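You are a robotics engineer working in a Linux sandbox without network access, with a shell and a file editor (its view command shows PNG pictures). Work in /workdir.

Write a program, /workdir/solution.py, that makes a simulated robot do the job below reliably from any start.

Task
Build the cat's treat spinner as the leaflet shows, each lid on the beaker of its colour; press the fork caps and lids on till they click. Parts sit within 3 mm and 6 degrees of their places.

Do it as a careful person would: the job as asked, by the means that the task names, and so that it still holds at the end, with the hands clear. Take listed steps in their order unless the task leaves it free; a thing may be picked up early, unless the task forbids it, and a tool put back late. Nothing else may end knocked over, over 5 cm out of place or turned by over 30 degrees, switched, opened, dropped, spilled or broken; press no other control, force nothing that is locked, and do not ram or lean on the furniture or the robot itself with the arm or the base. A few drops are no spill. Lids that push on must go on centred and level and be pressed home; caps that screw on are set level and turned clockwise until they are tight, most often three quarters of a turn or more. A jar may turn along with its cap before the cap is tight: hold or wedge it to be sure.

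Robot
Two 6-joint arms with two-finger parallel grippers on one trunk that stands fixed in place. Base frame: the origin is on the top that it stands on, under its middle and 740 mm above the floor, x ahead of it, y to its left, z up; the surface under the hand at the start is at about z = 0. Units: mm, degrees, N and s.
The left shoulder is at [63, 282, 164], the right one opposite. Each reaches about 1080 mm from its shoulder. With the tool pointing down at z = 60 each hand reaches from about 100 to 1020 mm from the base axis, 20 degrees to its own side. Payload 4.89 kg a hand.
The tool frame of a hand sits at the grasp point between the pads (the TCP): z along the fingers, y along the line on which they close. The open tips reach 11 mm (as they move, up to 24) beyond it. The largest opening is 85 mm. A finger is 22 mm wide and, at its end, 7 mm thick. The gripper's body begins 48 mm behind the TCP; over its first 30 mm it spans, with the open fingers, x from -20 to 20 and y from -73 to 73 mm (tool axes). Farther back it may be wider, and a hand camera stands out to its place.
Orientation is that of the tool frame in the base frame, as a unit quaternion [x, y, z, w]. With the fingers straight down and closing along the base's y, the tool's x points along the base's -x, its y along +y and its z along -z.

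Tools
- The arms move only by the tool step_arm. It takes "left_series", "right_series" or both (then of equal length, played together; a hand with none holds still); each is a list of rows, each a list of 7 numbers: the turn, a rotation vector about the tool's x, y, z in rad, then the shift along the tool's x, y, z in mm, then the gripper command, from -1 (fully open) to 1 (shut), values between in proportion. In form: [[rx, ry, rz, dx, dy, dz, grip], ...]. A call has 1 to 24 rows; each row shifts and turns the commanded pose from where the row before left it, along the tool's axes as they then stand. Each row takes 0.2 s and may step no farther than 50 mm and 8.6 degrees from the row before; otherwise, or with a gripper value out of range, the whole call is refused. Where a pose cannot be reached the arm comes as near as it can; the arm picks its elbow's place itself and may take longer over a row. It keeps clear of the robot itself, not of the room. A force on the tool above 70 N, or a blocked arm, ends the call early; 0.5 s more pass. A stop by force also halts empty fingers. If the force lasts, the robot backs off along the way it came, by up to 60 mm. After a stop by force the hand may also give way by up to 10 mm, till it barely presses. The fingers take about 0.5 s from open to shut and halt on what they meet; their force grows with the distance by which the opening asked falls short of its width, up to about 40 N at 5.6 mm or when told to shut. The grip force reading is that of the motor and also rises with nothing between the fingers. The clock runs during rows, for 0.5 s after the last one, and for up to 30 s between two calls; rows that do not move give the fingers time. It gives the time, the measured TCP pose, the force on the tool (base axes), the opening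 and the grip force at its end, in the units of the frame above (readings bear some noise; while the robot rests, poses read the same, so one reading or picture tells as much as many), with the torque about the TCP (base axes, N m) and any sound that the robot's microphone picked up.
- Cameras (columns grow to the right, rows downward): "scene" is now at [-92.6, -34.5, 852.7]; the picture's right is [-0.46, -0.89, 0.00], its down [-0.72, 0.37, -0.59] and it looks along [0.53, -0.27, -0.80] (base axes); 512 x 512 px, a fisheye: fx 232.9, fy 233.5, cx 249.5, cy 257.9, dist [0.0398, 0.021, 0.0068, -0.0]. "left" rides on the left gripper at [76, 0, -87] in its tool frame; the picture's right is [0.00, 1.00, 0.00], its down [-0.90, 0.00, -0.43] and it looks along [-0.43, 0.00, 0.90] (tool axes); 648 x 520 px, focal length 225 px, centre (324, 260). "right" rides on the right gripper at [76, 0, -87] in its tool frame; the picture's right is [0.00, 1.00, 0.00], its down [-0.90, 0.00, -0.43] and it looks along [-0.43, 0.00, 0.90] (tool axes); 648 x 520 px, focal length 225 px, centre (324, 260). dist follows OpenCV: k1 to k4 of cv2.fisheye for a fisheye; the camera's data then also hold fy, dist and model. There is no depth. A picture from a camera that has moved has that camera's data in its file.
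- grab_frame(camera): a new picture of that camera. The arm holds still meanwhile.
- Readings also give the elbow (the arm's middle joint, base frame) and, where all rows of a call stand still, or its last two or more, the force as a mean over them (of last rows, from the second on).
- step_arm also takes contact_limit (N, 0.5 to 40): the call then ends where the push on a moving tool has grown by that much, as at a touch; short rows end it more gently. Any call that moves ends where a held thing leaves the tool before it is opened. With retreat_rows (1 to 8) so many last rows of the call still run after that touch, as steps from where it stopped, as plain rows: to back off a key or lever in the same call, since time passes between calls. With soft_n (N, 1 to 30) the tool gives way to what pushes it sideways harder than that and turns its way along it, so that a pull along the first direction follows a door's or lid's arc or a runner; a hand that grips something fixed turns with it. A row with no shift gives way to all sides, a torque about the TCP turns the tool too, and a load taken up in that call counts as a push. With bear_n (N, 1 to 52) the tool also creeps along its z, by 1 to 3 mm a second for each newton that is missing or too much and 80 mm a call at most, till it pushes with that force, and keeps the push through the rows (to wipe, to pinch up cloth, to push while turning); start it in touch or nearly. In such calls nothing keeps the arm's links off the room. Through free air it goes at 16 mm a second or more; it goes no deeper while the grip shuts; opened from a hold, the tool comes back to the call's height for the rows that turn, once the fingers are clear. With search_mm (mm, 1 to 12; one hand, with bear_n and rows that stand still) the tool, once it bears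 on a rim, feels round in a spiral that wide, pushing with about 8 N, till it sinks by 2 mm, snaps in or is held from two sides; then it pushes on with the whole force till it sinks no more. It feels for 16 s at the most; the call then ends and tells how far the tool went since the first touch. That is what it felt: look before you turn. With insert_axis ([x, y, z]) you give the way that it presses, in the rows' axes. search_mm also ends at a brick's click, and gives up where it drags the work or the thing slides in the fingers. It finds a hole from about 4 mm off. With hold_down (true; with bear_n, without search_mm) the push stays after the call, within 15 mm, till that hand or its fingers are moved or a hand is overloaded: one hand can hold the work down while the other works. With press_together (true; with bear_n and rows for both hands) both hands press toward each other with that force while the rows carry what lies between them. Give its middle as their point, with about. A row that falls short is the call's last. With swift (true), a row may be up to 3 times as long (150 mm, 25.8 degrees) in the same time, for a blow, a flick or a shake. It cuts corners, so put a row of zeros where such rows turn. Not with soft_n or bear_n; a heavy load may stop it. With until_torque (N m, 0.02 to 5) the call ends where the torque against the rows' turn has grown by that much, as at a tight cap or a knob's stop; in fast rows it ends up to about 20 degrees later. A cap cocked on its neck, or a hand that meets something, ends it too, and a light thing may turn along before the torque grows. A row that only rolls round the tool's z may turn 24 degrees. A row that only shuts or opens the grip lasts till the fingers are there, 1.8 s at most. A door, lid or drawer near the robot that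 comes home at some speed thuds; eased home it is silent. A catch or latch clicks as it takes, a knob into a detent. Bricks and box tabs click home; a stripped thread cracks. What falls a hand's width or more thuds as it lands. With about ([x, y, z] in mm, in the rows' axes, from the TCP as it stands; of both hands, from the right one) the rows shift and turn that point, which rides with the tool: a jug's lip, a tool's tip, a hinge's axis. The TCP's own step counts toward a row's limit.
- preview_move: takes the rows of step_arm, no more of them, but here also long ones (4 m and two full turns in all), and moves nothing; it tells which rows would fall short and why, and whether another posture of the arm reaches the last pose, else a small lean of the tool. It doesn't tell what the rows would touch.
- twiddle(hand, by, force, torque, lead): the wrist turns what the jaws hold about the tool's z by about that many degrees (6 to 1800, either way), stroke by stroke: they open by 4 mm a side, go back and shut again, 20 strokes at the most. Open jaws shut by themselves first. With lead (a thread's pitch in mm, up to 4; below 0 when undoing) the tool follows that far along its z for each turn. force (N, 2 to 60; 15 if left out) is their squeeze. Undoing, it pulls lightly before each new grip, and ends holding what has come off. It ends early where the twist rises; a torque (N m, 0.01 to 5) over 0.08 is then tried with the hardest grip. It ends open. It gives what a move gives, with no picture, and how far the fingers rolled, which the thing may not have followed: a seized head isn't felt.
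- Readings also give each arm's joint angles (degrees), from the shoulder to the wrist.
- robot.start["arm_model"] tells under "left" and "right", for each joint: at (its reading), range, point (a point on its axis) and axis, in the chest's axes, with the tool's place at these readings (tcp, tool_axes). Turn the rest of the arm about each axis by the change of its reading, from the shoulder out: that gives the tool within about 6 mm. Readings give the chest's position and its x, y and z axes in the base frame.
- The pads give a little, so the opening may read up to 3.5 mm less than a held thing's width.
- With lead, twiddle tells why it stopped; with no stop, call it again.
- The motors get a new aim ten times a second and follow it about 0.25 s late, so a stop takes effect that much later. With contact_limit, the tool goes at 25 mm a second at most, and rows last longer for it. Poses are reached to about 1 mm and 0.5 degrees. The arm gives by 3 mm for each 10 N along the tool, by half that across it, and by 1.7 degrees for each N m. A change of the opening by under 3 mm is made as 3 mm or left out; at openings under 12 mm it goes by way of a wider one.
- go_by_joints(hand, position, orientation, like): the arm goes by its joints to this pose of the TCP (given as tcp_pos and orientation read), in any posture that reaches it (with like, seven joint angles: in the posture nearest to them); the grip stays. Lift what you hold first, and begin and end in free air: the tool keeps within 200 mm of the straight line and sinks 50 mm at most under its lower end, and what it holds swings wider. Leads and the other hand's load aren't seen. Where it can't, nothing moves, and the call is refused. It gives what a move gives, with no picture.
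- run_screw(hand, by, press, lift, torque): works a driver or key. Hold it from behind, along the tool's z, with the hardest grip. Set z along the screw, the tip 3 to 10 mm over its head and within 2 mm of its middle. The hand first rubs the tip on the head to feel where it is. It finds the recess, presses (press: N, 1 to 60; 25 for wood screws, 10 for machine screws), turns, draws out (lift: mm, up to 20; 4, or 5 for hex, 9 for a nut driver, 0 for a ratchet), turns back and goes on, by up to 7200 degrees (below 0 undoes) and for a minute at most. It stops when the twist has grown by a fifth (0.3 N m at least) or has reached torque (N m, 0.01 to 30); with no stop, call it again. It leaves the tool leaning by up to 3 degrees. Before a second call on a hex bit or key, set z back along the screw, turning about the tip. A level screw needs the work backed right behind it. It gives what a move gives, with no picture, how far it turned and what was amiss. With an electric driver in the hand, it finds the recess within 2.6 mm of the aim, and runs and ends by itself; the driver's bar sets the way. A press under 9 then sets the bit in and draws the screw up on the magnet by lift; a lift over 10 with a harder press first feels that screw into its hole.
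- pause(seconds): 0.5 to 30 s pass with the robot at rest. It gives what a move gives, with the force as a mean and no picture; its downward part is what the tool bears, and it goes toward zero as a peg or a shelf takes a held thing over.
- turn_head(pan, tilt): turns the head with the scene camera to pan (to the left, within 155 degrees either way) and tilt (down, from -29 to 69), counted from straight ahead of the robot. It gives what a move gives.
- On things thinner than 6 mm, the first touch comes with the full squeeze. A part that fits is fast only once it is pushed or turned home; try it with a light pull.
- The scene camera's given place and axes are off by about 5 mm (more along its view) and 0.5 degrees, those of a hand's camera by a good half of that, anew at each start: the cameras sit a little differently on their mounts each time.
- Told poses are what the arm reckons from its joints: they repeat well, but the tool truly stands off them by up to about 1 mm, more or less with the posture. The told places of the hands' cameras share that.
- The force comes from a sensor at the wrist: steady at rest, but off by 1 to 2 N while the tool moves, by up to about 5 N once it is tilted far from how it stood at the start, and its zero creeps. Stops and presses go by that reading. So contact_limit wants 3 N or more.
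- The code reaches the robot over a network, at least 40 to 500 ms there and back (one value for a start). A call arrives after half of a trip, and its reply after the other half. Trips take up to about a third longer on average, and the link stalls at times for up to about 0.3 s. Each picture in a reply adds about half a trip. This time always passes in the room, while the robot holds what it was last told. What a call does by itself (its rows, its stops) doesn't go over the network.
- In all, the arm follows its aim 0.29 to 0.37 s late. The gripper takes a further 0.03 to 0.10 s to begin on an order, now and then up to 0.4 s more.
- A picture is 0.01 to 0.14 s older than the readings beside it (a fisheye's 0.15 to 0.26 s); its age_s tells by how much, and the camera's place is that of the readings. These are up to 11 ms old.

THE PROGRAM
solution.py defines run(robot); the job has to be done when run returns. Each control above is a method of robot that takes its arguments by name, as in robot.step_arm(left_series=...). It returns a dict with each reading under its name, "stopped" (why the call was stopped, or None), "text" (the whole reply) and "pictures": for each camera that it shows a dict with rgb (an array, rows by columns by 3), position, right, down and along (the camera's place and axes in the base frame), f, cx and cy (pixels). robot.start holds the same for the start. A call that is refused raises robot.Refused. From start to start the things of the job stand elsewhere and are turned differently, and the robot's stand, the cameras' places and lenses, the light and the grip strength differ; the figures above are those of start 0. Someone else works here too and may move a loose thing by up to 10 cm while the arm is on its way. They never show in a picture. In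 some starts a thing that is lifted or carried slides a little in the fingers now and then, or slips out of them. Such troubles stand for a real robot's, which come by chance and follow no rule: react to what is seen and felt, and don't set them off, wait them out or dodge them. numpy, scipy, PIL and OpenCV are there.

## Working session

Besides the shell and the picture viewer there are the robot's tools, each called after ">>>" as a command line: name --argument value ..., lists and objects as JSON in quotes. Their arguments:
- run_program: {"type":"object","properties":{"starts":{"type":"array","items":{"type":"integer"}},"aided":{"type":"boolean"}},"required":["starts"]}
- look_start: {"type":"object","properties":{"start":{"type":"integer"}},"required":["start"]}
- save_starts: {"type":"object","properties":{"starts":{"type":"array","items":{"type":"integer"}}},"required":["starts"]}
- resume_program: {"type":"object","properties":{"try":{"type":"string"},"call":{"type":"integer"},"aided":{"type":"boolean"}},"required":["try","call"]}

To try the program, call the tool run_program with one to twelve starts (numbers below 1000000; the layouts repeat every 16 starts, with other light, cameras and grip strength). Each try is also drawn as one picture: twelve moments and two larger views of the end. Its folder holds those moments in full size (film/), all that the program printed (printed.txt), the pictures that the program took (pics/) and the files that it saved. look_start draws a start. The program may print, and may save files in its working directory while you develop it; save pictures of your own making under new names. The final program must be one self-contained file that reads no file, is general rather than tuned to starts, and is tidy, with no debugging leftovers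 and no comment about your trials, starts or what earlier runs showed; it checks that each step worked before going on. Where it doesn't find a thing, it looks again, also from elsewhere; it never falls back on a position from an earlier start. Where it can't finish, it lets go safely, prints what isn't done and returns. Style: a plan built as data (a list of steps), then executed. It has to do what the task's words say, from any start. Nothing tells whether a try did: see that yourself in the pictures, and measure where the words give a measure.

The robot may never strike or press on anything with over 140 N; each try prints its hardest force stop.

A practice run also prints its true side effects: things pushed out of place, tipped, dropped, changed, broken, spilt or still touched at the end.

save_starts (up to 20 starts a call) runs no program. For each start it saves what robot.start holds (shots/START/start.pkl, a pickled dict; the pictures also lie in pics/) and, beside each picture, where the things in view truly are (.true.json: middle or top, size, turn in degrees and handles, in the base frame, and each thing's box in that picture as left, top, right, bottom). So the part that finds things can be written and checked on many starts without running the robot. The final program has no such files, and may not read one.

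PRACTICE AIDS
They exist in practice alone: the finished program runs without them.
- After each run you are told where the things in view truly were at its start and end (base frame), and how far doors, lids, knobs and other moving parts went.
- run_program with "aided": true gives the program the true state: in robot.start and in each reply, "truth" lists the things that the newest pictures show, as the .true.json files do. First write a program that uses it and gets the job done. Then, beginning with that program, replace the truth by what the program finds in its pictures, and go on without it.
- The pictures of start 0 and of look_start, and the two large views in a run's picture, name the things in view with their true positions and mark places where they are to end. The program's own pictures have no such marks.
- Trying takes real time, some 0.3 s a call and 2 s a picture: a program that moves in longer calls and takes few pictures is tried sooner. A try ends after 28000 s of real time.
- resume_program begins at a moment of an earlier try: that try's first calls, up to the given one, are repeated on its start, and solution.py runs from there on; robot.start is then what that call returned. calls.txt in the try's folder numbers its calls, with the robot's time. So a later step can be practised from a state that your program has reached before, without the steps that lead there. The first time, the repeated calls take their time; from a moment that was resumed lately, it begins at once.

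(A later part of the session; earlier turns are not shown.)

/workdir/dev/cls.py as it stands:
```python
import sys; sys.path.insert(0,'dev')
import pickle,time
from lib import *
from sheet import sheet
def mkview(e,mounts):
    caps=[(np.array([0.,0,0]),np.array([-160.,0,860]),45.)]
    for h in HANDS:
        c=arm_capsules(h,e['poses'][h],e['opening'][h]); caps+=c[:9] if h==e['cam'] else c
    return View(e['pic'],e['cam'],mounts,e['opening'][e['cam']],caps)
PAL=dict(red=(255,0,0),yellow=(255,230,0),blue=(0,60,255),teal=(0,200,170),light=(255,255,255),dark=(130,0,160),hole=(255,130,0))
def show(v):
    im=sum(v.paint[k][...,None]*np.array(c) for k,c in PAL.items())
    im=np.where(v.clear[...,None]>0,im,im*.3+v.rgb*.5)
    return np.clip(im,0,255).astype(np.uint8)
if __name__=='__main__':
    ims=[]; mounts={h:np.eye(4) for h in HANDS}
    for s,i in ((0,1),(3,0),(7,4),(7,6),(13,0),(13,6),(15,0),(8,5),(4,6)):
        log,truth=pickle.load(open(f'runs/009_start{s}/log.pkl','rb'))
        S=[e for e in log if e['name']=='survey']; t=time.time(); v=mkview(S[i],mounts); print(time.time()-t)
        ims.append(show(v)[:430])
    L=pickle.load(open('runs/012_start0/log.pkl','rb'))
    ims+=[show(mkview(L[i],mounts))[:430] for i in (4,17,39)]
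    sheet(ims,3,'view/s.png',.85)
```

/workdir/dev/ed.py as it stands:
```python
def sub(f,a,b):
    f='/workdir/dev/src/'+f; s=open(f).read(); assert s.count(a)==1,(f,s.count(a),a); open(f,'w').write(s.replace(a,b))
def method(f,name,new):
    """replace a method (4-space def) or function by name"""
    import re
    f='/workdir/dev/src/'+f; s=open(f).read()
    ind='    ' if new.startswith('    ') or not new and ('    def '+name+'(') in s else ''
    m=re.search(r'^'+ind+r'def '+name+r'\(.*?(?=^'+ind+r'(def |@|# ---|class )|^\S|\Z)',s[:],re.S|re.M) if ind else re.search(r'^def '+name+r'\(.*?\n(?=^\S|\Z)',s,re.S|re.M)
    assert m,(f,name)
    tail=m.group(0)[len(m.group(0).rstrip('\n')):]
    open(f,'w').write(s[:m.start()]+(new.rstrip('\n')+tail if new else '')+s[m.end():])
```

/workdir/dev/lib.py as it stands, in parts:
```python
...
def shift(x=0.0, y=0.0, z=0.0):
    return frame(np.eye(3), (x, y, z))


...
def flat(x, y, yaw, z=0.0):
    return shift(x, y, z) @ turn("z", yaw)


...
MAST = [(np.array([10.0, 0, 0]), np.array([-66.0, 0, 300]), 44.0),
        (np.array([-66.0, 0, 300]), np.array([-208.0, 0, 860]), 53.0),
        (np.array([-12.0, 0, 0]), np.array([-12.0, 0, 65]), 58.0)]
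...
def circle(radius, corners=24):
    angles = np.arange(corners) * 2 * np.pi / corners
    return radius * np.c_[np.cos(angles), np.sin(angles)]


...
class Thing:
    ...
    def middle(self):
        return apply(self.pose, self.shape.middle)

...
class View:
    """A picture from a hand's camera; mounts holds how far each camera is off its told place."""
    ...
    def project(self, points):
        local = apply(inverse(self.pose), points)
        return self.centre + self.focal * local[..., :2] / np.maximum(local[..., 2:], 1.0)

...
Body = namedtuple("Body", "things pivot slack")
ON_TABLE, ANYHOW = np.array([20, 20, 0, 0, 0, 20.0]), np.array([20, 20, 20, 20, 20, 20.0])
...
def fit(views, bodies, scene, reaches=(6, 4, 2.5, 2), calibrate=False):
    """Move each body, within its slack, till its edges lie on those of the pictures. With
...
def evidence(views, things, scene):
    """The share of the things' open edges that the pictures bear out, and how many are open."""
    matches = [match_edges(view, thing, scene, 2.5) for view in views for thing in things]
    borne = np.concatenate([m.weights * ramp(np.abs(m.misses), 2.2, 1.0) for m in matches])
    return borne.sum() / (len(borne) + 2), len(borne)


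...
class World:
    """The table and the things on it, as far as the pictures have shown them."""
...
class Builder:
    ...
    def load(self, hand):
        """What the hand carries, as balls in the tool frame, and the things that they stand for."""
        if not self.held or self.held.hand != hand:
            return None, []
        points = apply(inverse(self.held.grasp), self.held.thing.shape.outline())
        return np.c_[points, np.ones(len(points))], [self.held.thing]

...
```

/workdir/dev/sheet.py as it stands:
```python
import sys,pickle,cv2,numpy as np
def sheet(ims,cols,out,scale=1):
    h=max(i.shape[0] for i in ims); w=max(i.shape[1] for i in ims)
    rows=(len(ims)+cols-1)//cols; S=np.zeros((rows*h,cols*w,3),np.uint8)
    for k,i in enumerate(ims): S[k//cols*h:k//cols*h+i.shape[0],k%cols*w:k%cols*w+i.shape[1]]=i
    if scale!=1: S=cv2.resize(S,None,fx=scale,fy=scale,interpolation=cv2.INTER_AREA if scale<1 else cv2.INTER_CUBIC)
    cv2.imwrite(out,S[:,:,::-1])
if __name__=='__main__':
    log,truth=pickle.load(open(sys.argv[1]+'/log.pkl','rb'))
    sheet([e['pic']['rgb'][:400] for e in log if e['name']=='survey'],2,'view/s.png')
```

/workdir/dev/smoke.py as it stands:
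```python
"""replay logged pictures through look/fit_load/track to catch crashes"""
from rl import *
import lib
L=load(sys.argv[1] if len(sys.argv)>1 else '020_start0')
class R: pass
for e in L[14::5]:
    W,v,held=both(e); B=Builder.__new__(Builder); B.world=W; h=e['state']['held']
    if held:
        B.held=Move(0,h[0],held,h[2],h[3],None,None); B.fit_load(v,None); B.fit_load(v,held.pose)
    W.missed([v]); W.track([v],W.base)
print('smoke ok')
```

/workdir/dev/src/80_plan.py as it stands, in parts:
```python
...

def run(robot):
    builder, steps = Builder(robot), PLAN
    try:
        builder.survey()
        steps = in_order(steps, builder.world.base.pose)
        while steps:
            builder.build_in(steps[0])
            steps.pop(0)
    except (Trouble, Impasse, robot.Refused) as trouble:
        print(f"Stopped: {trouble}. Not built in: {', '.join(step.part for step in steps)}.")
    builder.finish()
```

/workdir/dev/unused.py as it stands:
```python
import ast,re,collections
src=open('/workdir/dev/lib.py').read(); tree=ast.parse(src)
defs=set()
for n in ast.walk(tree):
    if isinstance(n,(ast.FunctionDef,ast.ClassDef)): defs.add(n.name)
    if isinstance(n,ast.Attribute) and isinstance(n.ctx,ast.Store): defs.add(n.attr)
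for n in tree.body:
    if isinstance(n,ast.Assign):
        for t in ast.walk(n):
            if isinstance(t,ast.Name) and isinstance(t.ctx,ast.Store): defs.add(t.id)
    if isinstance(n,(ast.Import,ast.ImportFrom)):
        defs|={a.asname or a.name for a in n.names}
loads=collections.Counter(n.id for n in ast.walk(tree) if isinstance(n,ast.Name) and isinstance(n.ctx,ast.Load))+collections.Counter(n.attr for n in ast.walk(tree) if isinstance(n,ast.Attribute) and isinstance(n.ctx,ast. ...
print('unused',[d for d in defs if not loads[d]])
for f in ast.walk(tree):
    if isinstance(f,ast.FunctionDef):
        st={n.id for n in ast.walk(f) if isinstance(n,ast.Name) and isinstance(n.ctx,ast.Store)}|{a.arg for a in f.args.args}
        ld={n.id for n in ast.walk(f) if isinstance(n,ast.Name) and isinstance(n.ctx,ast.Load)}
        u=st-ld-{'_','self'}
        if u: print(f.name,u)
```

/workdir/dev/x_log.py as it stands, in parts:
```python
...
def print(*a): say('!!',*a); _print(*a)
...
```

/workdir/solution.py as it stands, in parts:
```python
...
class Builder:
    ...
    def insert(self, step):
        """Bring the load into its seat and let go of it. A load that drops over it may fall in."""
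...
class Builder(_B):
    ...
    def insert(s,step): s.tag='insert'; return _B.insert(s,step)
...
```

```bash
cd /workdir && python3 - <<'E'
import sys; sys.path.insert(0,'dev')
from ed import *
sub('80_plan.py','''def run(robot):
''','''def run(robot):
    """Look over the table, then build in the parts of the plan one by one."""
''')
E
python3 dev/build.py && timeout 200 python3 dev/smoke.py | tail -1; timeout 250 python3 dev/t_plan.py 3 15 | tail -2; python3 dev/build.py; awk 'length>110' solution.py; python3 dev/unused.py; grep -n -i -E "open\(|pickle|truth|aided|trial|earlier|debug|todo|start [0-9]" solution.py; grep -n "print(" solution.py; wc -l solution.py; md5sum solution.py; cp solution.py dev/final_a.py
```

```text
smoke ok
3 7s rows 1386 | tt l | uu l | uu l | uu l30 | uu l15 | rb l | yb r | bb r | cc r | cc r | cc r | cc l | rl r | yl r | bl l15
15 41s rows 1855 | tt r | uu r | uu r | uu r | uu l15 (7s) | bb lR (9s) r | rb r | yb r15R r15R (4s) r | cc r | cc r | cc r | cc l45 | bl r | rl r30 | yl r
unused ['__init__', 'run']
grids {'layer'}
1354:        return (list(itertools.compress(PARKS, free & self._stay_open(hand, poses)))
1363:    def _stay_open(self, hand, tools):
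1376:                and not any((fitting[hand] & self._stay_open(hand, tools)).any() for hand in HANDS))
1479:        free &= np.any([self._stay_open(hand, tools) for hand in HANDS], axis=0)
1921:            print(f"{step.part}: {trouble}")
1987:                print(f"{step.part}: {trouble}")
2008:                print(f"While drawing back: {trouble}")
2047:        print(f"Stopped: {trouble}. Not built in: {', '.join(step.part for step in steps)}.")
2048 solution.py
e8e13794abf0821b63d8c5b3d590bd01  solution.py
```

>>> run_program --starts '[176,177,178,183,187,188,189,191]' --aided false

```text
start 176: the program ran to its end; ended at 591 s after 399 calls; force stops 0; side effects: none; picture: runs/042_start176/film.png
truly, at the start (base frame, mm): spinner base middle [291.0, -66.0, 14.0], turned -89.0 degrees; treat trough middle [119.0, 198.0, 11.0], turned -25.0 degrees; upright middle [418.0, 67.0, 57.0], turned 41.0 degrees; upright middle [138.0, 38.0, 57.0], turned 168.0 degrees; upright middle [288.0, 281.0, 57.0], turned -159.0 degrees; upright middle [412.0, 353.0, 57.0], turned -90.0 degrees; red beaker middle [479.0, -146.0, 40.0], turned -104.0 degrees; yellow beaker middle [410.0, -460.0, 40.0], turned -51.0 degrees; blue beaker middle [345.0, -327.0, 40.0], turned -115.0 degrees; fork cap middle [448.0, 203.0, 9.0], turned -128.0 degrees; fork cap middle [354.0, 194.0, 9.0], turned 160.0 degrees; fork cap middle [645.0, 190.0, 9.0], turned -85.0 degrees; fork cap middle [313.0, 334.0, 9.0], turned 164.0 degrees; red lid middle [440.0, -269.0, 8.0], turned 72.0 degrees; yellow lid middle [149.0, -287.0, 8.0], turned 90.0 degrees; blue lid middle [219.0, -389.0, 8.0], turned -44.0 degrees
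truly, at the end (base frame, mm): spinner base middle [291.0, -66.0, 14.0], turned -89.0 degrees; treat trough middle [246.0, -68.0, 31.0], turned -89.0 degrees; upright middle [322.0, -109.0, 66.0], turned -89.0 degrees; upright middle [320.0, -23.0, 66.0], turned 91.0 degrees; upright middle [318.0, 63.0, 66.0], turned 91.0 degrees; upright middle [324.0, -195.0, 66.0], turned 91.0 degrees; red beaker middle [320.0, 21.0, 91.0], turned -89.0 degrees; yellow beaker middle [321.0, -65.0, 91.0], turned 91.0 degrees; blue beaker middle [324.0, -152.0, 91.0], turned -89.0 degrees; fork cap middle [318.0, 63.0, 125.0], turned -89.0 degrees; fork cap middle [320.0, -23.0, 125.0], turned -89.0 degrees; fork cap middle [324.0, -195.0, 125.0], turned -88.0 degrees; fork cap middle [322.0, -109.0, 125.0], turned 91.0 degrees; red lid middle [320.0, 21.0, 131.0], turned 36.0 degrees; yellow lid middle [321.0, -65.0, 131.0], turned 130.0 degrees; blue lid middle [324.0, -152.0, 131.0], turned 7.0 degrees

start 177: the program ran to its end; ended at 691 s after 464 calls; force stops 0; side effects: none; picture: runs/042_start177/film.png
truly, at the start (base frame, mm): spinner base middle [302.0, -45.0, 14.0], turned -92.0 degrees; treat trough middle [280.0, 287.0, 11.0], turned -90.0 degrees; upright middle [412.0, 194.0, 57.0], turned -175.0 degrees; upright middle [147.0, 185.0, 15.0], turned -151.0 degrees; upright middle [212.0, 233.0, 21.0], turned 180.0 degrees; upright middle [463.0, -8.0, 57.0], turned 34.0 degrees; red beaker middle [429.0, -278.0, 40.0], turned -3.0 degrees; yellow beaker middle [455.0, -151.0, 40.0], turned -69.0 degrees; blue beaker middle [324.0, -391.0, 40.0], turned 166.0 degrees; fork cap middle [125.0, 27.0, 9.0], turned -94.0 degrees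; fork cap middle [406.0, 392.0, 9.0], turned -69.0 degrees; fork cap middle [376.0, 274.0, 9.0], turned -119.0 degrees; fork cap middle [503.0, 58.0, 9.0], turned 8.0 degrees; red lid middle [334.0, -305.0, 8.0], turned 163.0 degrees; yellow lid middle [86.0, -184.0, 8.0], turned -18.0 degrees; blue lid middle [453.0, -374.0, 8.0], turned -133.0 degrees
truly, at the end (base frame, mm): spinner base middle [302.0, -45.0, 14.0], turned -92.0 degrees; treat trough middle [256.0, -43.0, 31.0], turned -92.0 degrees; upright middle [333.0, -3.0, 66.0], turned -92.0 degrees; upright middle [328.0, -175.0, 66.0], turned -92.0 degrees; upright middle [331.0, -89.0, 66.0], turned -92.0 degrees; upright middle [336.0, 83.0, 66.0], turned 88.0 degrees; red beaker middle [334.0, 39.0, 91.0], turned 89.0 degrees; yellow beaker middle [333.0, -47.0, 91.0], turned 88.0 degrees; blue beaker middle [330.0, -133.0, 91.0], turned -92.0 degrees; fork cap middle [333.0, -3.0, 125.0], turned -92.0 degrees; fork cap middle [328.0, -175.0, 125.0], turned 88.0 degrees; fork cap middle [336.0, 83.0, 125.0], turned -91.0 degrees; fork cap middle [331.0, -89.0, 125.0], turned 88.0 degrees; red lid middle [334.0, 39.0, 131.0], turned 134.0 degrees; yellow lid middle [333.0, -47.0, 131.0], turned -11.0 degrees; blue lid middle [330.0, -133.0, 131.0], turned -169.0 degrees
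cap: the cap is not in the fingers
yellow lid: things are not as they were round the yellow lid

start 178: the program ran to its end; ended at 1668 s after 1088 calls; force stops 0; side effects: none; picture: runs/042_start178/film.png
truly, at the start (base frame, mm): spinner base middle [334.0, -48.0, 14.0], turned -94.0 degrees; treat trough middle [396.0, 245.0, 11.0], turned -96.0 degrees; upright middle [508.0, 350.0, 57.0], turned 119.0 degrees; upright middle [144.0, 215.0, 57.0], turned 26.0 degrees; upright middle [489.0, 67.0, 57.0], turned 11.0 degrees; upright middle [496.0, 136.0, 57.0], turned 145.0 degrees; red beaker middle [436.0, -426.0, 40.0], turned -179.0 degrees; blue beaker middle [478.0, -547.0, 40.0], turned -156.0 degrees; fork cap middle [226.0, 278.0, 9.0], turned 31.0 degrees; fork cap middle [141.0, -64.0, 9.0], turned -172.0 degrees; fork cap middle [515.0, 467.0, 9.0], turned -131.0 degrees; red lid middle [87.0, -201.0, 8.0], turned 53.0 degrees; yellow lid middle [320.0, -377.0, 8.0], turned 130.0 degrees; blue lid middle [387.0, -273.0, 8.0], turned 25.0 degrees; leaflet middle [647.0, -32.0, 133.0], turned -88.0 degrees
truly, at the end (base frame, mm): spinner base middle [334.0, -48.0, 14.0], turned -94.0 degrees; treat trough middle [289.0, -44.0, 31.0], turned -94.0 degrees; upright middle [356.0, -178.0, 66.0], turned 85.0 degrees; upright middle [362.0, -92.0, 66.0], turned -94.0 degrees; upright middle [373.0, 79.0, 66.0], turned 86.0 degrees; upright middle [368.0, -7.0, 66.0], turned -94.0 degrees; red beaker middle [370.0, 36.0, 91.0], turned -94.0 degrees; yellow beaker middle [365.0, -49.0, 91.0], turned -94.0 degrees; blue beaker middle [359.0, -134.0, 91.0], turned -94.0 degrees; fork cap middle [362.0, -92.0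, 125.0], turned -94.0 degrees; fork cap middle [373.0, 79.0, 125.0], turned -93.0 degrees; fork cap middle [368.0, -7.0, 125.0], turned 86.0 degrees; fork cap middle [356.0, -178.0, 125.0], turned -96.0 degrees; red lid middle [370.0, 36.0, 131.0], turned -84.0 degrees; yellow lid middle [365.0, -49.0, 131.0], turned -128.0 degrees; blue lid middle [359.0, -134.0, 131.0], turned 107.0 degrees
yellow beaker: things are not as they were round the yellow beaker
red lid: things are not as they were round the red lid
red lid: things are not as they were round the red lid
red lid: things are not as they were round the red lid
red lid: things are not as they were round the red lid
red lid: things are not as they were round the red lid
red lid: things are not as they were round the red lid
red lid: things are not as they were round the red lid
red lid: things are not as they were round the red lid
red lid: things are not as they were round the red lid
red lid: things are not as they were round the red lid
red lid: things are not as they were round the red lid
red lid: things are not as they were round the red lid

start 183: the program ran to its end; ended at 923 s after 523 calls; force stops 0; side effects: none; picture: runs/042_start183/film.png
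truly, at the start (base frame, mm): spinner base middle [230.0, -121.0, 14.0], turned 84.0 degrees; treat trough middle [404.0, 191.0, 11.0], turned -97.0 degrees; upright middle [289.0, 139.0, 57.0], turned -10.0 degrees; upright middle [270.0, 339.0, 57.0], turned 170.0 degrees; upright middle [255.0, 287.0, 57.0], turned -83.0 degrees; upright middle [314.0, 410.0, 57.0], turned -36.0 degrees; red beaker middle [396.0, -231.0, 40.0], turned -56.0 degrees; yellow beaker middle [389.0, -368.0, 40.0], turned 82.0 degrees; blue beaker middle [429.0, -491.0, 40.0], turned -105.0 degrees; fork cap middle [202.0, 142.0, 9.0], turned -68.0 degrees; fork cap middle [518.0, 270.0, 9.0], turned 142.0 degrees; fork cap middle [405.0, 41.0, 9.0], turned -48.0 degrees; fork cap middle [48.0, 238.0, 9.0], turned 8.0 degrees; red lid middle [428.0, -121.0, 8.0], turned -23.0 degrees; yellow lid middle [340.0, -512.0, 8.0], turned 5.0 degrees; blue lid middle [201.0, -394.0, 8.0], turned -147.0 degrees
truly, at the end (base frame, mm): spinner base middle [231.0, -123.0, 14.0], turned 84.0 degrees; treat trough middle [276.0, -127.0, 31.0], turned -96.0 degrees; upright middle [206.0, -76.0, 66.0], turned 84.0 degrees; upright middle [188.0, -248.0, 66.0], turned -96.0 degrees; upright middle [197.0, -162.0, 66.0], turned -96.0 degrees; upright middle [215.0, 9.0, 66.0], turned -96.0 degrees; red beaker middle [192.0, -205.0, 91.0], turned 84.0 degrees; yellow beaker middle [202.0, -118.0, 91.0], turned 84.0 degrees; blue beaker middle [211.0, -34.0, 91.0], turned 84.0 degrees; fork cap middle [206.0, -76.0, 125.0], turned -96.0 degrees; fork cap middle [197.0, -162.0, 125.0], turned 84.0 degrees; fork cap middle [215.0, 9.0, 125.0], turned 84.0 degrees; fork cap middle [188.0, -248.0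, 125.0], turned -97.0 degrees; red lid middle [192.0, -205.0, 131.0], turned 43.0 degrees; yellow lid middle [202.0, -118.0, 131.0], turned 1.0 degrees; blue lid middle [211.0, -34.0, 131.0], turned -94.0 degrees
trough: things are not as they were round the trough
blue beaker: things are not as they were round the blue beaker
solution.py:890: RuntimeWarning: invalid value encountered in divide
  trust = np.minimum(counts / min(len(self.views), 3), 1)
blue beaker: things are not as they were round the blue beaker
cap: the right arm has no way to [ 13. 234. 154.]
yellow lid: things are not as they were round the yellow lid
yellow lid: things are not as they were round the yellow lid

start 187: the program ran to its end; ended at 670 s after 429 calls; force stops 0; side effects: none; picture: runs/042_start187/film.png
truly, at the start (base frame, mm): spinner base middle [299.0, 64.0, 14.0], turned -90.0 degrees; treat trough middle [305.0, 399.0, 11.0], turned -91.0 degrees; upright middle [439.0, 369.0, 57.0], turned 71.0 degrees; upright middle [512.0, 582.0, 57.0], turned 2.0 degrees; upright middle [111.0, 131.0, 57.0], turned 139.0 degrees; upright middle [221.0, 440.0, 57.0], turned 97.0 degrees; red beaker middle [540.0, -209.0, 40.0], turned -28.0 degrees; yellow beaker middle [462.0, 45.0, 40.0], turned -61.0 degrees; blue beaker middle [489.0, -322.0, 40.0], turned -177.0 degrees; fork cap middle [462.0, 305.0, 9.0], turned -126.0 degrees; fork cap middle [495.0, 171.0, 9.0], turned -6.0 degrees; fork cap middle [91.0, 198.0, 9.0], turned 3.0 degrees; fork cap middle [229.0, 363.0, 9.0], turned 30.0 degrees; red lid middle [135.0, -172.0, 8.0], turned 37.0 degrees; yellow lid middle [326.0, -269.0, 8.0], turned 16.0 degrees; blue lid middle [414.0, -424.0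, 8.0], turned 123.0 degrees
truly, at the end (base frame, mm): spinner base middle [299.0, 65.0, 14.0], turned -90.0 degrees; treat trough middle [253.0, 65.0, 31.0], turned -90.0 degrees; upright middle [329.0, 22.0, 66.0], turned -90.0 degrees; upright middle [329.0, 107.0, 66.0], turned -90.0 degrees; upright middle [330.0, 194.0, 66.0], turned 90.0 degrees; upright middle [329.0, -64.0, 66.0], turned -90.0 degrees; red beaker middle [330.0, 150.0, 91.0], turned -90.0 degrees; yellow beaker middle [330.0, 64.0, 91.0], turned -90.0 degrees; blue beaker middle [329.0, -21.0, 91.0], turned -90.0 degrees; fork cap middle [330.0, 194.0, 125.0], turned -90.0 degrees; fork cap middle [329.0, 107.0, 125.0], turned 89.0 degrees; fork cap middle [329.0, -64.0, 125.0], turned 89.0 degrees; fork cap middle [329.0, 22.0, 125.0], turned 90.0 degrees; red lid middle [330.0, 150.0, 131.0], turned 24.0 degrees; yellow lid middle [330.0, 64.0, 131.0], turned -13.0 degrees; blue lid middle [329.0, -21.0, 131.0], turned -115.0 degrees
red beaker: things are not as they were round the red beaker
blue lid: things are not as they were round the blue lid

start 188: the program ran to its end; ended at 594 s after 405 calls; force stops 0; side effects: none; picture: runs/042_start188/film.png
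truly, at the start (base frame, mm): spinner base middle [311.0, -27.0, 14.0], turned -89.0 degrees; treat trough middle [539.0, 247.0, 11.0], turned 0.0 degrees; upright middle [189.0, 318.0, 57.0], turned -171.0 degrees; upright middle [384.0, 210.0, 57.0], turned 26.0 degrees; upright middle [344.0, 450.0, 57.0], turned 171.0 degrees; upright middle [102.0, 172.0, 57.0], turned -114.0 degrees; red beaker middle [464.0, -17.0, 40.0], turned -32.0 degrees; yellow beaker middle [564.0, -362.0, 40.0], turned 66.0 degrees; blue beaker middle [452.0, -433.0, 40.0], turned -160.0 degrees; fork cap middle [111.0, 18.0, 9.0], turned -165.0 degrees; fork cap middle [320.0, 216.0, 9.0], turned -65.0 degrees; fork cap middle [459.0, 325.0, 9.0], turned -82.0 degrees; fork cap middle [105.0, 111.0, 9.0], turned -82.0 degrees; red lid middle [316.0, -355.0, 8.0], turned 106.0 degrees; yellow lid middle [205.0, -364.0, 8.0], turned -105.0 degrees; blue lid middle [468.0, -290.0, 8.0], turned -93.0 degrees
truly, at the end (base frame, mm): spinner base middle [311.0, -27.0, 14.0], turned -89.0 degrees; treat trough middle [265.0, -27.0, 31.0], turned -89.0 degrees; upright middle [343.0, -155.0, 66.0], turned -89.0 degrees; upright middle [338.0, 103.0, 66.0], turned -89.0 degrees; upright middle [341.0, -69.0, 66.0], turned 91.0 degrees; upright middle [339.0, 17.0, 66.0], turned -89.0 degrees; red beaker middle [339.0, 60.0, 91.0], turned 91.0 degrees; yellow beaker middle [340.0, -26.0, 91.0], turned 91.0 degrees; blue beaker middle [342.0, -113.0, 91.0], turned -89.0 degrees; fork cap middle [343.0, -155.0, 125.0], turned 91.0 degrees; fork cap middle [341.0, -69.0, 125.0], turned 91.0 degrees; fork cap middle [340.0, 17.0, 126.0], turned -89.0 degrees; fork cap middle [338.0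, 103.0, 125.0], turned -89.0 degrees; red lid middle [339.0, 60.0, 131.0], turned -147.0 degrees; yellow lid middle [340.0, -26.0, 131.0], turned -63.0 degrees; blue lid middle [342.0, -113.0, 131.0], turned -125.0 degrees

start 189: the program ran to its end; ended at 682 s after 490 calls; force stops 0; side effects: none; picture: runs/042_start189/film.png
truly, at the start (base frame, mm): spinner base middle [240.0, 32.0, 14.0], turned 146.0 degrees; treat trough middle [284.0, 556.0, 11.0], turned 154.0 degrees; upright middle [508.0, 467.0, 57.0], turned -145.0 degrees; upright middle [212.0, 244.0, 57.0], turned 39.0 degrees; upright middle [543.0, 413.0, 57.0], turned -55.0 degrees; upright middle [151.0, 264.0, 57.0], turned 21.0 degrees; red beaker middle [203.0, -309.0, 40.0], turned 123.0 degrees; yellow beaker middle [572.0, -154.0, 40.0], turned -91.0 degrees; blue beaker middle [584.0, -269.0, 40.0], turned 156.0 degrees; fork cap middle [450.0, 287.0, 9.0], turned 151.0 degrees; fork cap middle [292.0, 425.0, 9.0], turned -121.0 degrees; fork cap middle [267.0, 343.0, 9.0], turned 2.0 degrees; fork cap middle [185.0, 352.0, 9.0], turned -124.0 degrees; red lid middle [256.0, -190.0, 8.0], turned 77.0 degrees; yellow lid middle [368.0, -188.0, 8.0], turned 99.0 degrees; blue lid middle [415.0, -352.0, 8.0], turned -82.0 degrees
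truly, at the end (base frame, mm): spinner base middle [240.0, 32.0, 14.0], turned 146.0 degrees; treat trough middle [266.0, 70.0, 31.0], turned 146.0 degrees; upright middle [330.0, -65.0, 66.0], turned 146.0 degrees; upright middle [259.0, -17.0, 66.0], turned -34.0 degrees; upright middle [188.0, 31.0, 66.0], turned -34.0 degrees; upright middle [117.0, 79.0, 66.0], turned 146.0 degrees; red beaker middle [295.0, -40.0, 91.0], turned 146.0 degrees; yellow beaker middle [224.0, 7.0, 91.0], turned -34.0 degrees; blue beaker middle [153.0, 54.0, 91.0], turned 145.0 degrees; fork cap middle [330.0, -64.0, 125.0], turned 146.0 degrees; fork cap middle [188.0, 31.0, 125.0], turned 146.0 degrees; fork cap middle [259.0, -17.0, 125.0], turned -34.0 degrees; fork cap middle [117.0, 79.0, 125.0], turned -34.0 degrees; red lid middle [295.0, -40.0, 131.0], turned 100.0 degrees; yellow lid middle [224.0, 7.0, 131.0], turned 119.0 degrees; blue lid middle [153.0, 54.0, 131.0], turned -53.0 degrees
cap: the cap stopped +5 mm from the height of its seat
cap: the cap is not in the fingers

start 191: the program ran to its end; ended at 743 s after 521 calls; force stops 0; side effects: none; picture: runs/042_start191/film.png
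truly, at the start (base frame, mm): spinner base middle [65.0, -155.0, 14.0], turned 178.0 degrees; treat trough middle [372.0, 310.0, 11.0], turned -149.0 degrees; upright middle [311.0, -171.0, 57.0], turned 63.0 degrees; upright middle [429.0, 95.0, 57.0], turned 177.0 degrees; upright middle [344.0, 177.0, 57.0], turned 158.0 degrees; upright middle [162.0, 207.0, 57.0], turned 75.0 degrees; red beaker middle [337.0, -457.0, 40.0], turned -9.0 degrees; yellow beaker middle [167.0, -318.0, 40.0], turned -19.0 degrees; blue beaker middle [160.0, -663.0, 40.0], turned 110.0 degrees; fork cap middle [36.0, 173.0, 9.0], turned -6.0 degrees; fork cap middle [127.0, 15.0, 9.0], turned -111.0 degrees; fork cap middle [309.0, -111.0, 9.0], turned -79.0 degrees; fork cap middle [344.0, -55.0, 9.0], turned 21.0 degrees; red lid middle [-64.0, -359.0, 8.0], turned 30.0 degrees; yellow lid middle [269.0, -553.0, 8.0], turned 41.0 degrees; blue lid middle [12.0, -668.0, 8.0], turned 114.0 degrees
truly, at the end (base frame, mm): spinner base middle [65.0, -155.0, 14.0], turned 178.0 degrees; treat trough middle [67.0, -108.0, 31.0], turned 178.0 degrees; upright middle [192.0, -190.0, 66.0], turned 177.0 degrees; red beaker middle [149.0, -188.0, 91.0], turned -4.0 degrees; yellow beaker middle [64.0, -184.0, 91.0], turned -2.0 degrees; blue beaker middle [-22.0, -180.0, 91.0], turned 178.0 degrees; fork cap middle [21.0, -183.0, 125.0], turned 178.0 degrees; fork cap middle [-66.0, -179.0, 125.0], turned -2.0 degrees; fork cap middle [107.0, -186.0, 125.0], turned 177.0 degrees; fork cap middle [192.0, -190.0, 125.0], turned -3.0 degrees; red lid middle [149.0, -188.0, 131.0], turned 59.0 degrees; yellow lid middle [64.0, -184.0, 131.0], turned 164.0 degrees; blue lid middle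 [-22.0, -180.0, 131.0], turned -114.0 degrees; leaflet middle [504.0, -255.0, 133.0], turned -90.0 degrees
cap: the cap stopped +5 mm from the height of its seat
cap: the fingers did not close on the cap as they should
```

```bash
cd /workdir; ls runs/042_start178/pics | wc -l; ls runs/042_start178/pics | grep png | sed -n '95,150p' | tr '\n' ' '; cat runs/042_start178/pics/$(ls runs/042_start178/pics | grep json | sed -n 100p)
```

```text
790
158_left.png 162_left.png 170_left.png 172_left.png 179_left.png 182_right.png 185_right.png 190_right.png 196_right.png 198_right.png 204_right.png 207_right.png 210_right.png 214_right.png 221_right.png 226_right.png 229_right.png 232_right.png 236_right.png 238_right.png 240_right.png 242_right.png 244_right.png 248_right.png 252_right.png 258_right.png 260_right.png 266_right.png 268_right.png 271_right.png 276_right.png 282_right.png 284_right.png 289_right.png 293_right.png 296_right.png 300_right.png 305_right.png 307_right.png 314_right.png 324_left.png 327_left.png 331_left.png 336_left.png 338_left.png 346_left.png 352_right.png 355_right.png 360_right.png 367_right.png 369_right.png 376_right.png 380_left.png 383_left.png 387_left.png 393_left.png {"position": [361.2, -429.1, 295.7], "right": [-0.0148, 0.9999, -0.0067], "down": [0.9015, 0.0161, 0.4325], "along": [0.4326, 0.0003, -0.9016], "f": 225.4, "cx": 324.0, "cy": 260.0, "age_s": 0.039}
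```

```bash
cd /workdir && cat > /tmp/near.py <<'E'
import json,glob,sys,cv2,numpy as np
run,place,lo=sys.argv[1],np.array(eval(sys.argv[2]),float),int(sys.argv[3]); out=[]
fs=sorted(glob.glob(f'runs/{run}/pics/*.png'),key=lambda f:int(f.split('/')[-1].split('_')[0]))
for f in fs:
    n=int(f.split('/')[-1].split('_')[0]); p=json.load(open(f[:-4]+'.json'))
    if n<lo or 'scene' in f: continue
    R=np.c_[p['right'],p['down'],p['along']]; l=(place-p['position'])@R
    if l[2]>0 and np.linalg.norm(l)<float(sys.argv[4]):
        u,v=p['cx']+p['f']*l[0]/l[2],p['cy']+p['f']*l[1]/l[2]
        if 0<u<648 and 0<v<520:
            im=cv2.imread(f); cv2.circle(im,(int(u),int(v)),int(225*45/l[2]),(0,255,0),1); cv2.putText(im,f.split('/')[-1],(5,25),0,0.9,(0,0,255),2)
            out.append(cv2.resize(im,(432,346),interpolation=cv2.INTER_AREA)); print(n,end=' ')
out=out[:12]; out+=[0*out[0]]*(-len(out)%4)
cv2.imwrite('view/near.png',np.vstack([np.hstack(out[i:i+4]) for i in range(0,len(out),4)]))
E
python3 /tmp/near.py 042_start178 87,-201,8 395 400
```

```text
395 410 414 417 419 421 467 471 473 476 478 524 528 530 532 534 580 584 586 588 590 636 639 643 645 647 649 695 699 701 703 705 750 754 757 759 761 806 810 812 814 816 861 865 867 870 872 917 921 923 925 927 972 976 978 980 982 1027 1031 1033 1035 1037 1080 1083 1087 1141 1143 1150 
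```

View /workdir/view/near.png

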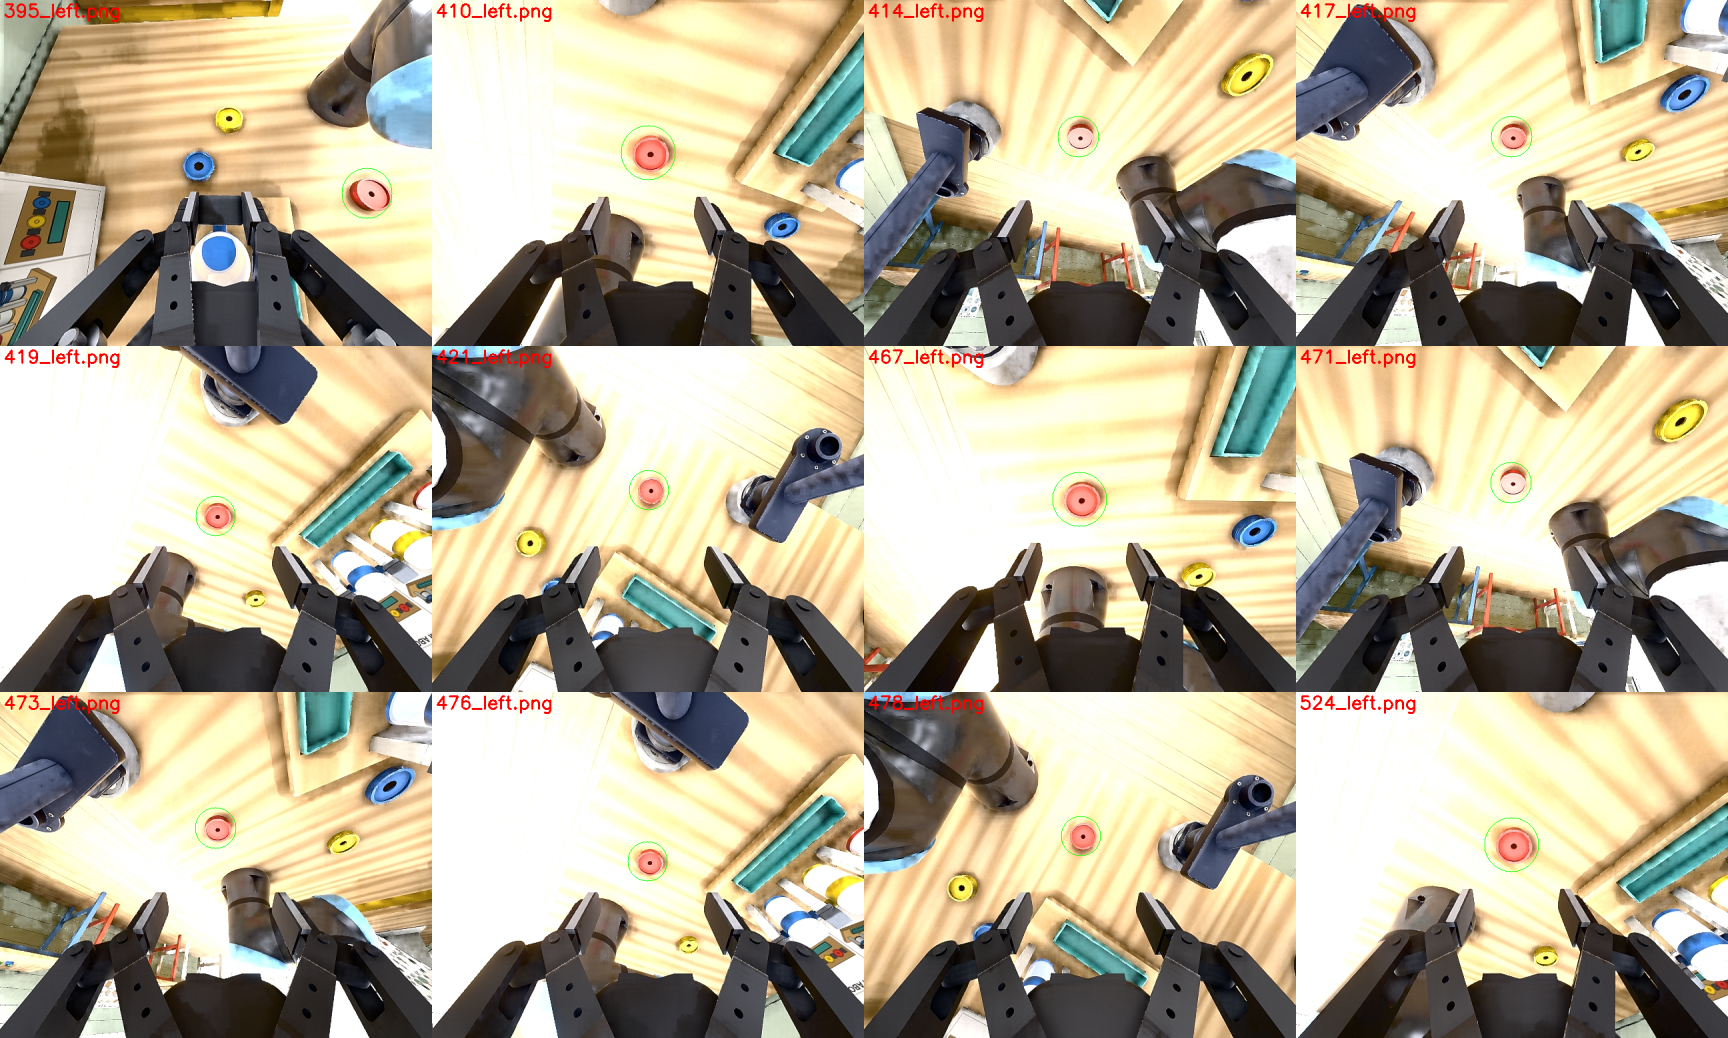

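```bash
cd /workdir/dev && cat > pv.py <<'E'
"""views from a plain run's pictures"""
from viz import *
import json,glob
def pview(run,n,W,opening=85):
    f=glob.glob(f'/workdir/runs/{run}/pics/{n:03d}_*.png')[0]; p=json.load(open(f[:-4]+'.json')); p={k:np.array(v) if isinstance(v,list) else v for k,v in p.items()}
    p['rgb']=cv2.imread(f)[...,::-1].copy(); hand=f.split('_')[-1][:-4]
    v=View(p,hand,W.mounts,opening,MAST); v.rgb=p['rgb']; return v
E
cat viz.py | head -60; cat > /tmp/t1.py <<'E'
import sys; sys.path.insert(0,'/workdir/dev')
from pv import *
out=[]
for n in (410,414,417,419,421,467,524,580,1080,1083):
    W=World(); t=[x for x in W.things if x.name=='red lid'][0]; t.pose=flat(87,-201,0)
    v=pview('042_start178',n,W); fit([v],[Body([t],shift(*t.middle),ON_TABLE)],[t],(9,5,3,2))
    u=v.project(t.middle[None])[0].astype(int)
    print(n,t.middle.round(1),'%.2f/%d'%evidence([v],[t],[t]),v.rgb[u[1]+8,u[0]+10],v.rgb[u[1],u[0]+45])
    c=v.rgb[u[1]-45:u[1]+45,u[0]-45:u[0]+45,::-1]; r=np.clip(v.paints['red'],0,255).astype(np.uint8)[u[1]-45:u[1]+45,u[0]-45:u[0]+45]
    out.append(cv2.resize(np.vstack([c,np.dstack([r]*3)]),None,fx=2,fy=2,interpolation=cv2.INTER_NEAREST))
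cv2.imwrite('/workdir/view/red.png',np.hstack(out))
E
timeout 200 python3 /tmp/t1.py
```

```text
import sys; sys.path.insert(0,'dev')
import pickle,time
from lib import *
from sheet import sheet
from cls import mkview,show
np.set_printoptions(suppress=True,precision=2,linewidth=200)
def overlay(v,things,scene,k=2,box=None,reach=2.5):
    im=cv2.resize(np.clip((v.tones/64./255.)**.8*255,0,255).astype(np.uint8),None,fx=k,fy=k,interpolation=cv2.INTER_CUBIC)
    for t in things:
        m=match_edges(v,t,scene,reach)
        for p,mi,w in zip(v.project(m.points),m.misses,m.weights):
            c=(0,255,0) if w>.4 and abs(mi)<.7 else (0,200,255) if w>.4 and abs(mi)<1.5 else (255,0,255)
            q=(p+.5)*k-.5; cv2.circle(im,(int(q[0]*8),int(q[1]*8)),8,c,-1,cv2.LINE_AA,3)
    return im if box is None else im[box[1]*k:box[3]*k,box[0]*k:box[2]*k]
def around(v,t,scene,r=60,size=400):
    u=v.project(t.middle[None])[0]; x=int(np.clip(u[0]-r,0,648-2*r)); y=int(np.clip(u[1]-r,0,520-2*r))
    return cv2.resize(overlay(v,[t],scene,4,(x,y,x+2*r,y+2*r)),(size,size),interpolation=cv2.INTER_AREA)
NAME={'spinner base':'base','treat trough':'trough','fork cap':'cap'}
def from_truth(truth):
    things=make_things()
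    for t in truth:
        n=NAME.get(t['name'],t['name'])
        if t['tilt']>3: continue
        c=[x for x in things if x.name==n and x.pose is None]
        if c: c[0].pose=flat(*t['centre'][:2],t['yaw'],t['foot_top_z'][0])
    return [t for t in things if t.pose is not None]
410 [  91.9 -201.5    8. ] 0.46/42 [255 149 137] [255 222 157]
414 [  87.6 -206.1    8. ] 0.25/42 [254 215 203] [255 255 223]
417 [  89.9 -204.8    8. ] 0.40/42 [255 166 152] [254 253 189]
419 [  88.3 -200.5    8. ] 0.47/42 [255 160 147] [255 255 229]
421 [  83. -200.    8.] 0.43/42 [255 162 148] [255 252 179]
467 [  87.5 -200.6    8. ] 0.35/42 [255 167 152] [254 246 179]
524 [  87.1 -201.8    8. ] 0.46/42 [255 160 148] [255 255 206]
580 [  87.9 -201.8    8. ] 0.42/42 [254 156 144] [255 255 213]
1080 [  88.  -199.9    8. ] 0.94/32 [211  67  54] [202 163 119]
1083 [  87.5 -200.4    8. ] 0.93/42 [230  80  70] [169 133  92]
```

View /workdir/view/red.png

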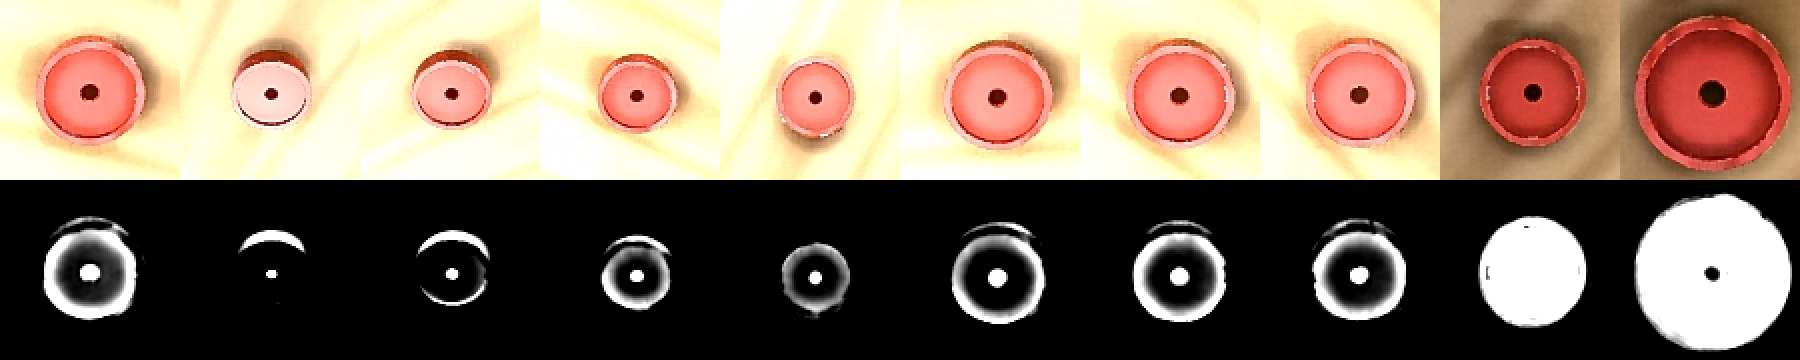

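```bash
cd /workdir && python3 /tmp/near.py 042_start183 340,-512,8 400 330; cp view/near.png view/near_a.png; echo; python3 /tmp/near.py 042_start183 429,-491,40 200 330; cp view/near.png view/near_b.png; ls runs/042_start183/pics | grep png | tr '\n' ' ' | cut -c1-2500
```

```text
467 470 480 483 494 497 501 519 522 
201 204 208 228 232 271 274 312 315 320 467 470 473 477 480 483 486 491 494 497 501 000_left.png 000_right.png 000_scene.png 006_left.png 008_left.png 011_left.png 013_left.png 017_right.png 019_right.png 022_right.png 024_right.png 028_left.png 031_left.png 033_left.png 037_right.png 040_right.png 042_right.png 047_right.png 051_right.png 055_right.png 057_right.png 060_right.png 062_right.png 066_right.png 069_right.png 074_right.png 081_right.png 083_right.png 092_right.png 096_right.png 099_right.png 104_right.png 111_right.png 113_right.png 120_right.png 124_left.png 127_left.png 131_left.png 138_left.png 140_left.png 147_left.png 150_left.png 153_left.png 157_left.png 164_left.png 166_left.png 173_left.png 175_left.png 179_left.png 183_left.png 190_left.png 192_left.png 198_left.png 201_left.png 204_left.png 208_left.png 217_left.png 220_left.png 225_left.png 228_right.png 232_right.png 236_left.png 238_left.png 240_left.png 242_left.png 245_left.png 247_left.png 249_left.png 251_left.png 254_right.png 256_right.png 259_right.png 261_right.png 263_right.png 265_right.png 267_right.png 271_left.png 274_left.png 279_left.png 281_left.png 283_left.png 286_left.png 288_left.png 290_left.png 292_left.png 294_left.png 297_right.png 299_right.png 302_right.png 304_right.png 306_right.png 308_right.png 310_right.png 312_right.png 315_right.png 320_right.png 327_right.png 329_right.png 335_right.png 337_right.png 340_right.png 344_right.png 351_right.png 353_right.png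 358_right.png 361_right.png 364_right.png 369_right.png 374_right.png 376_right.png 382_right.png 385_right.png 388_right.png 393_right.png 398_right.png 400_right.png 407_right.png 412_left.png 415_left.png 419_left.png 424_left.png 426_left.png 434_left.png 439_left.png 442_left.png 447_left.png 454_left.png 456_left.png 463_left.png 467_left.png 470_left.png 473_left.png 475_left.png 477_left.png 480_left.png 483_left.png 486_left.png 488_left.png 491_left.png 494_left.png 497_left.png 501_left.png 506_left.png 508_left.png 515_left.png 519_left.png 522_left.png 526_left.png 532_left.png 534_left.png 541_left.png 546_right.png 549_right.png 553_right.png 558_right.png 560_right.png 567_right.png 
```

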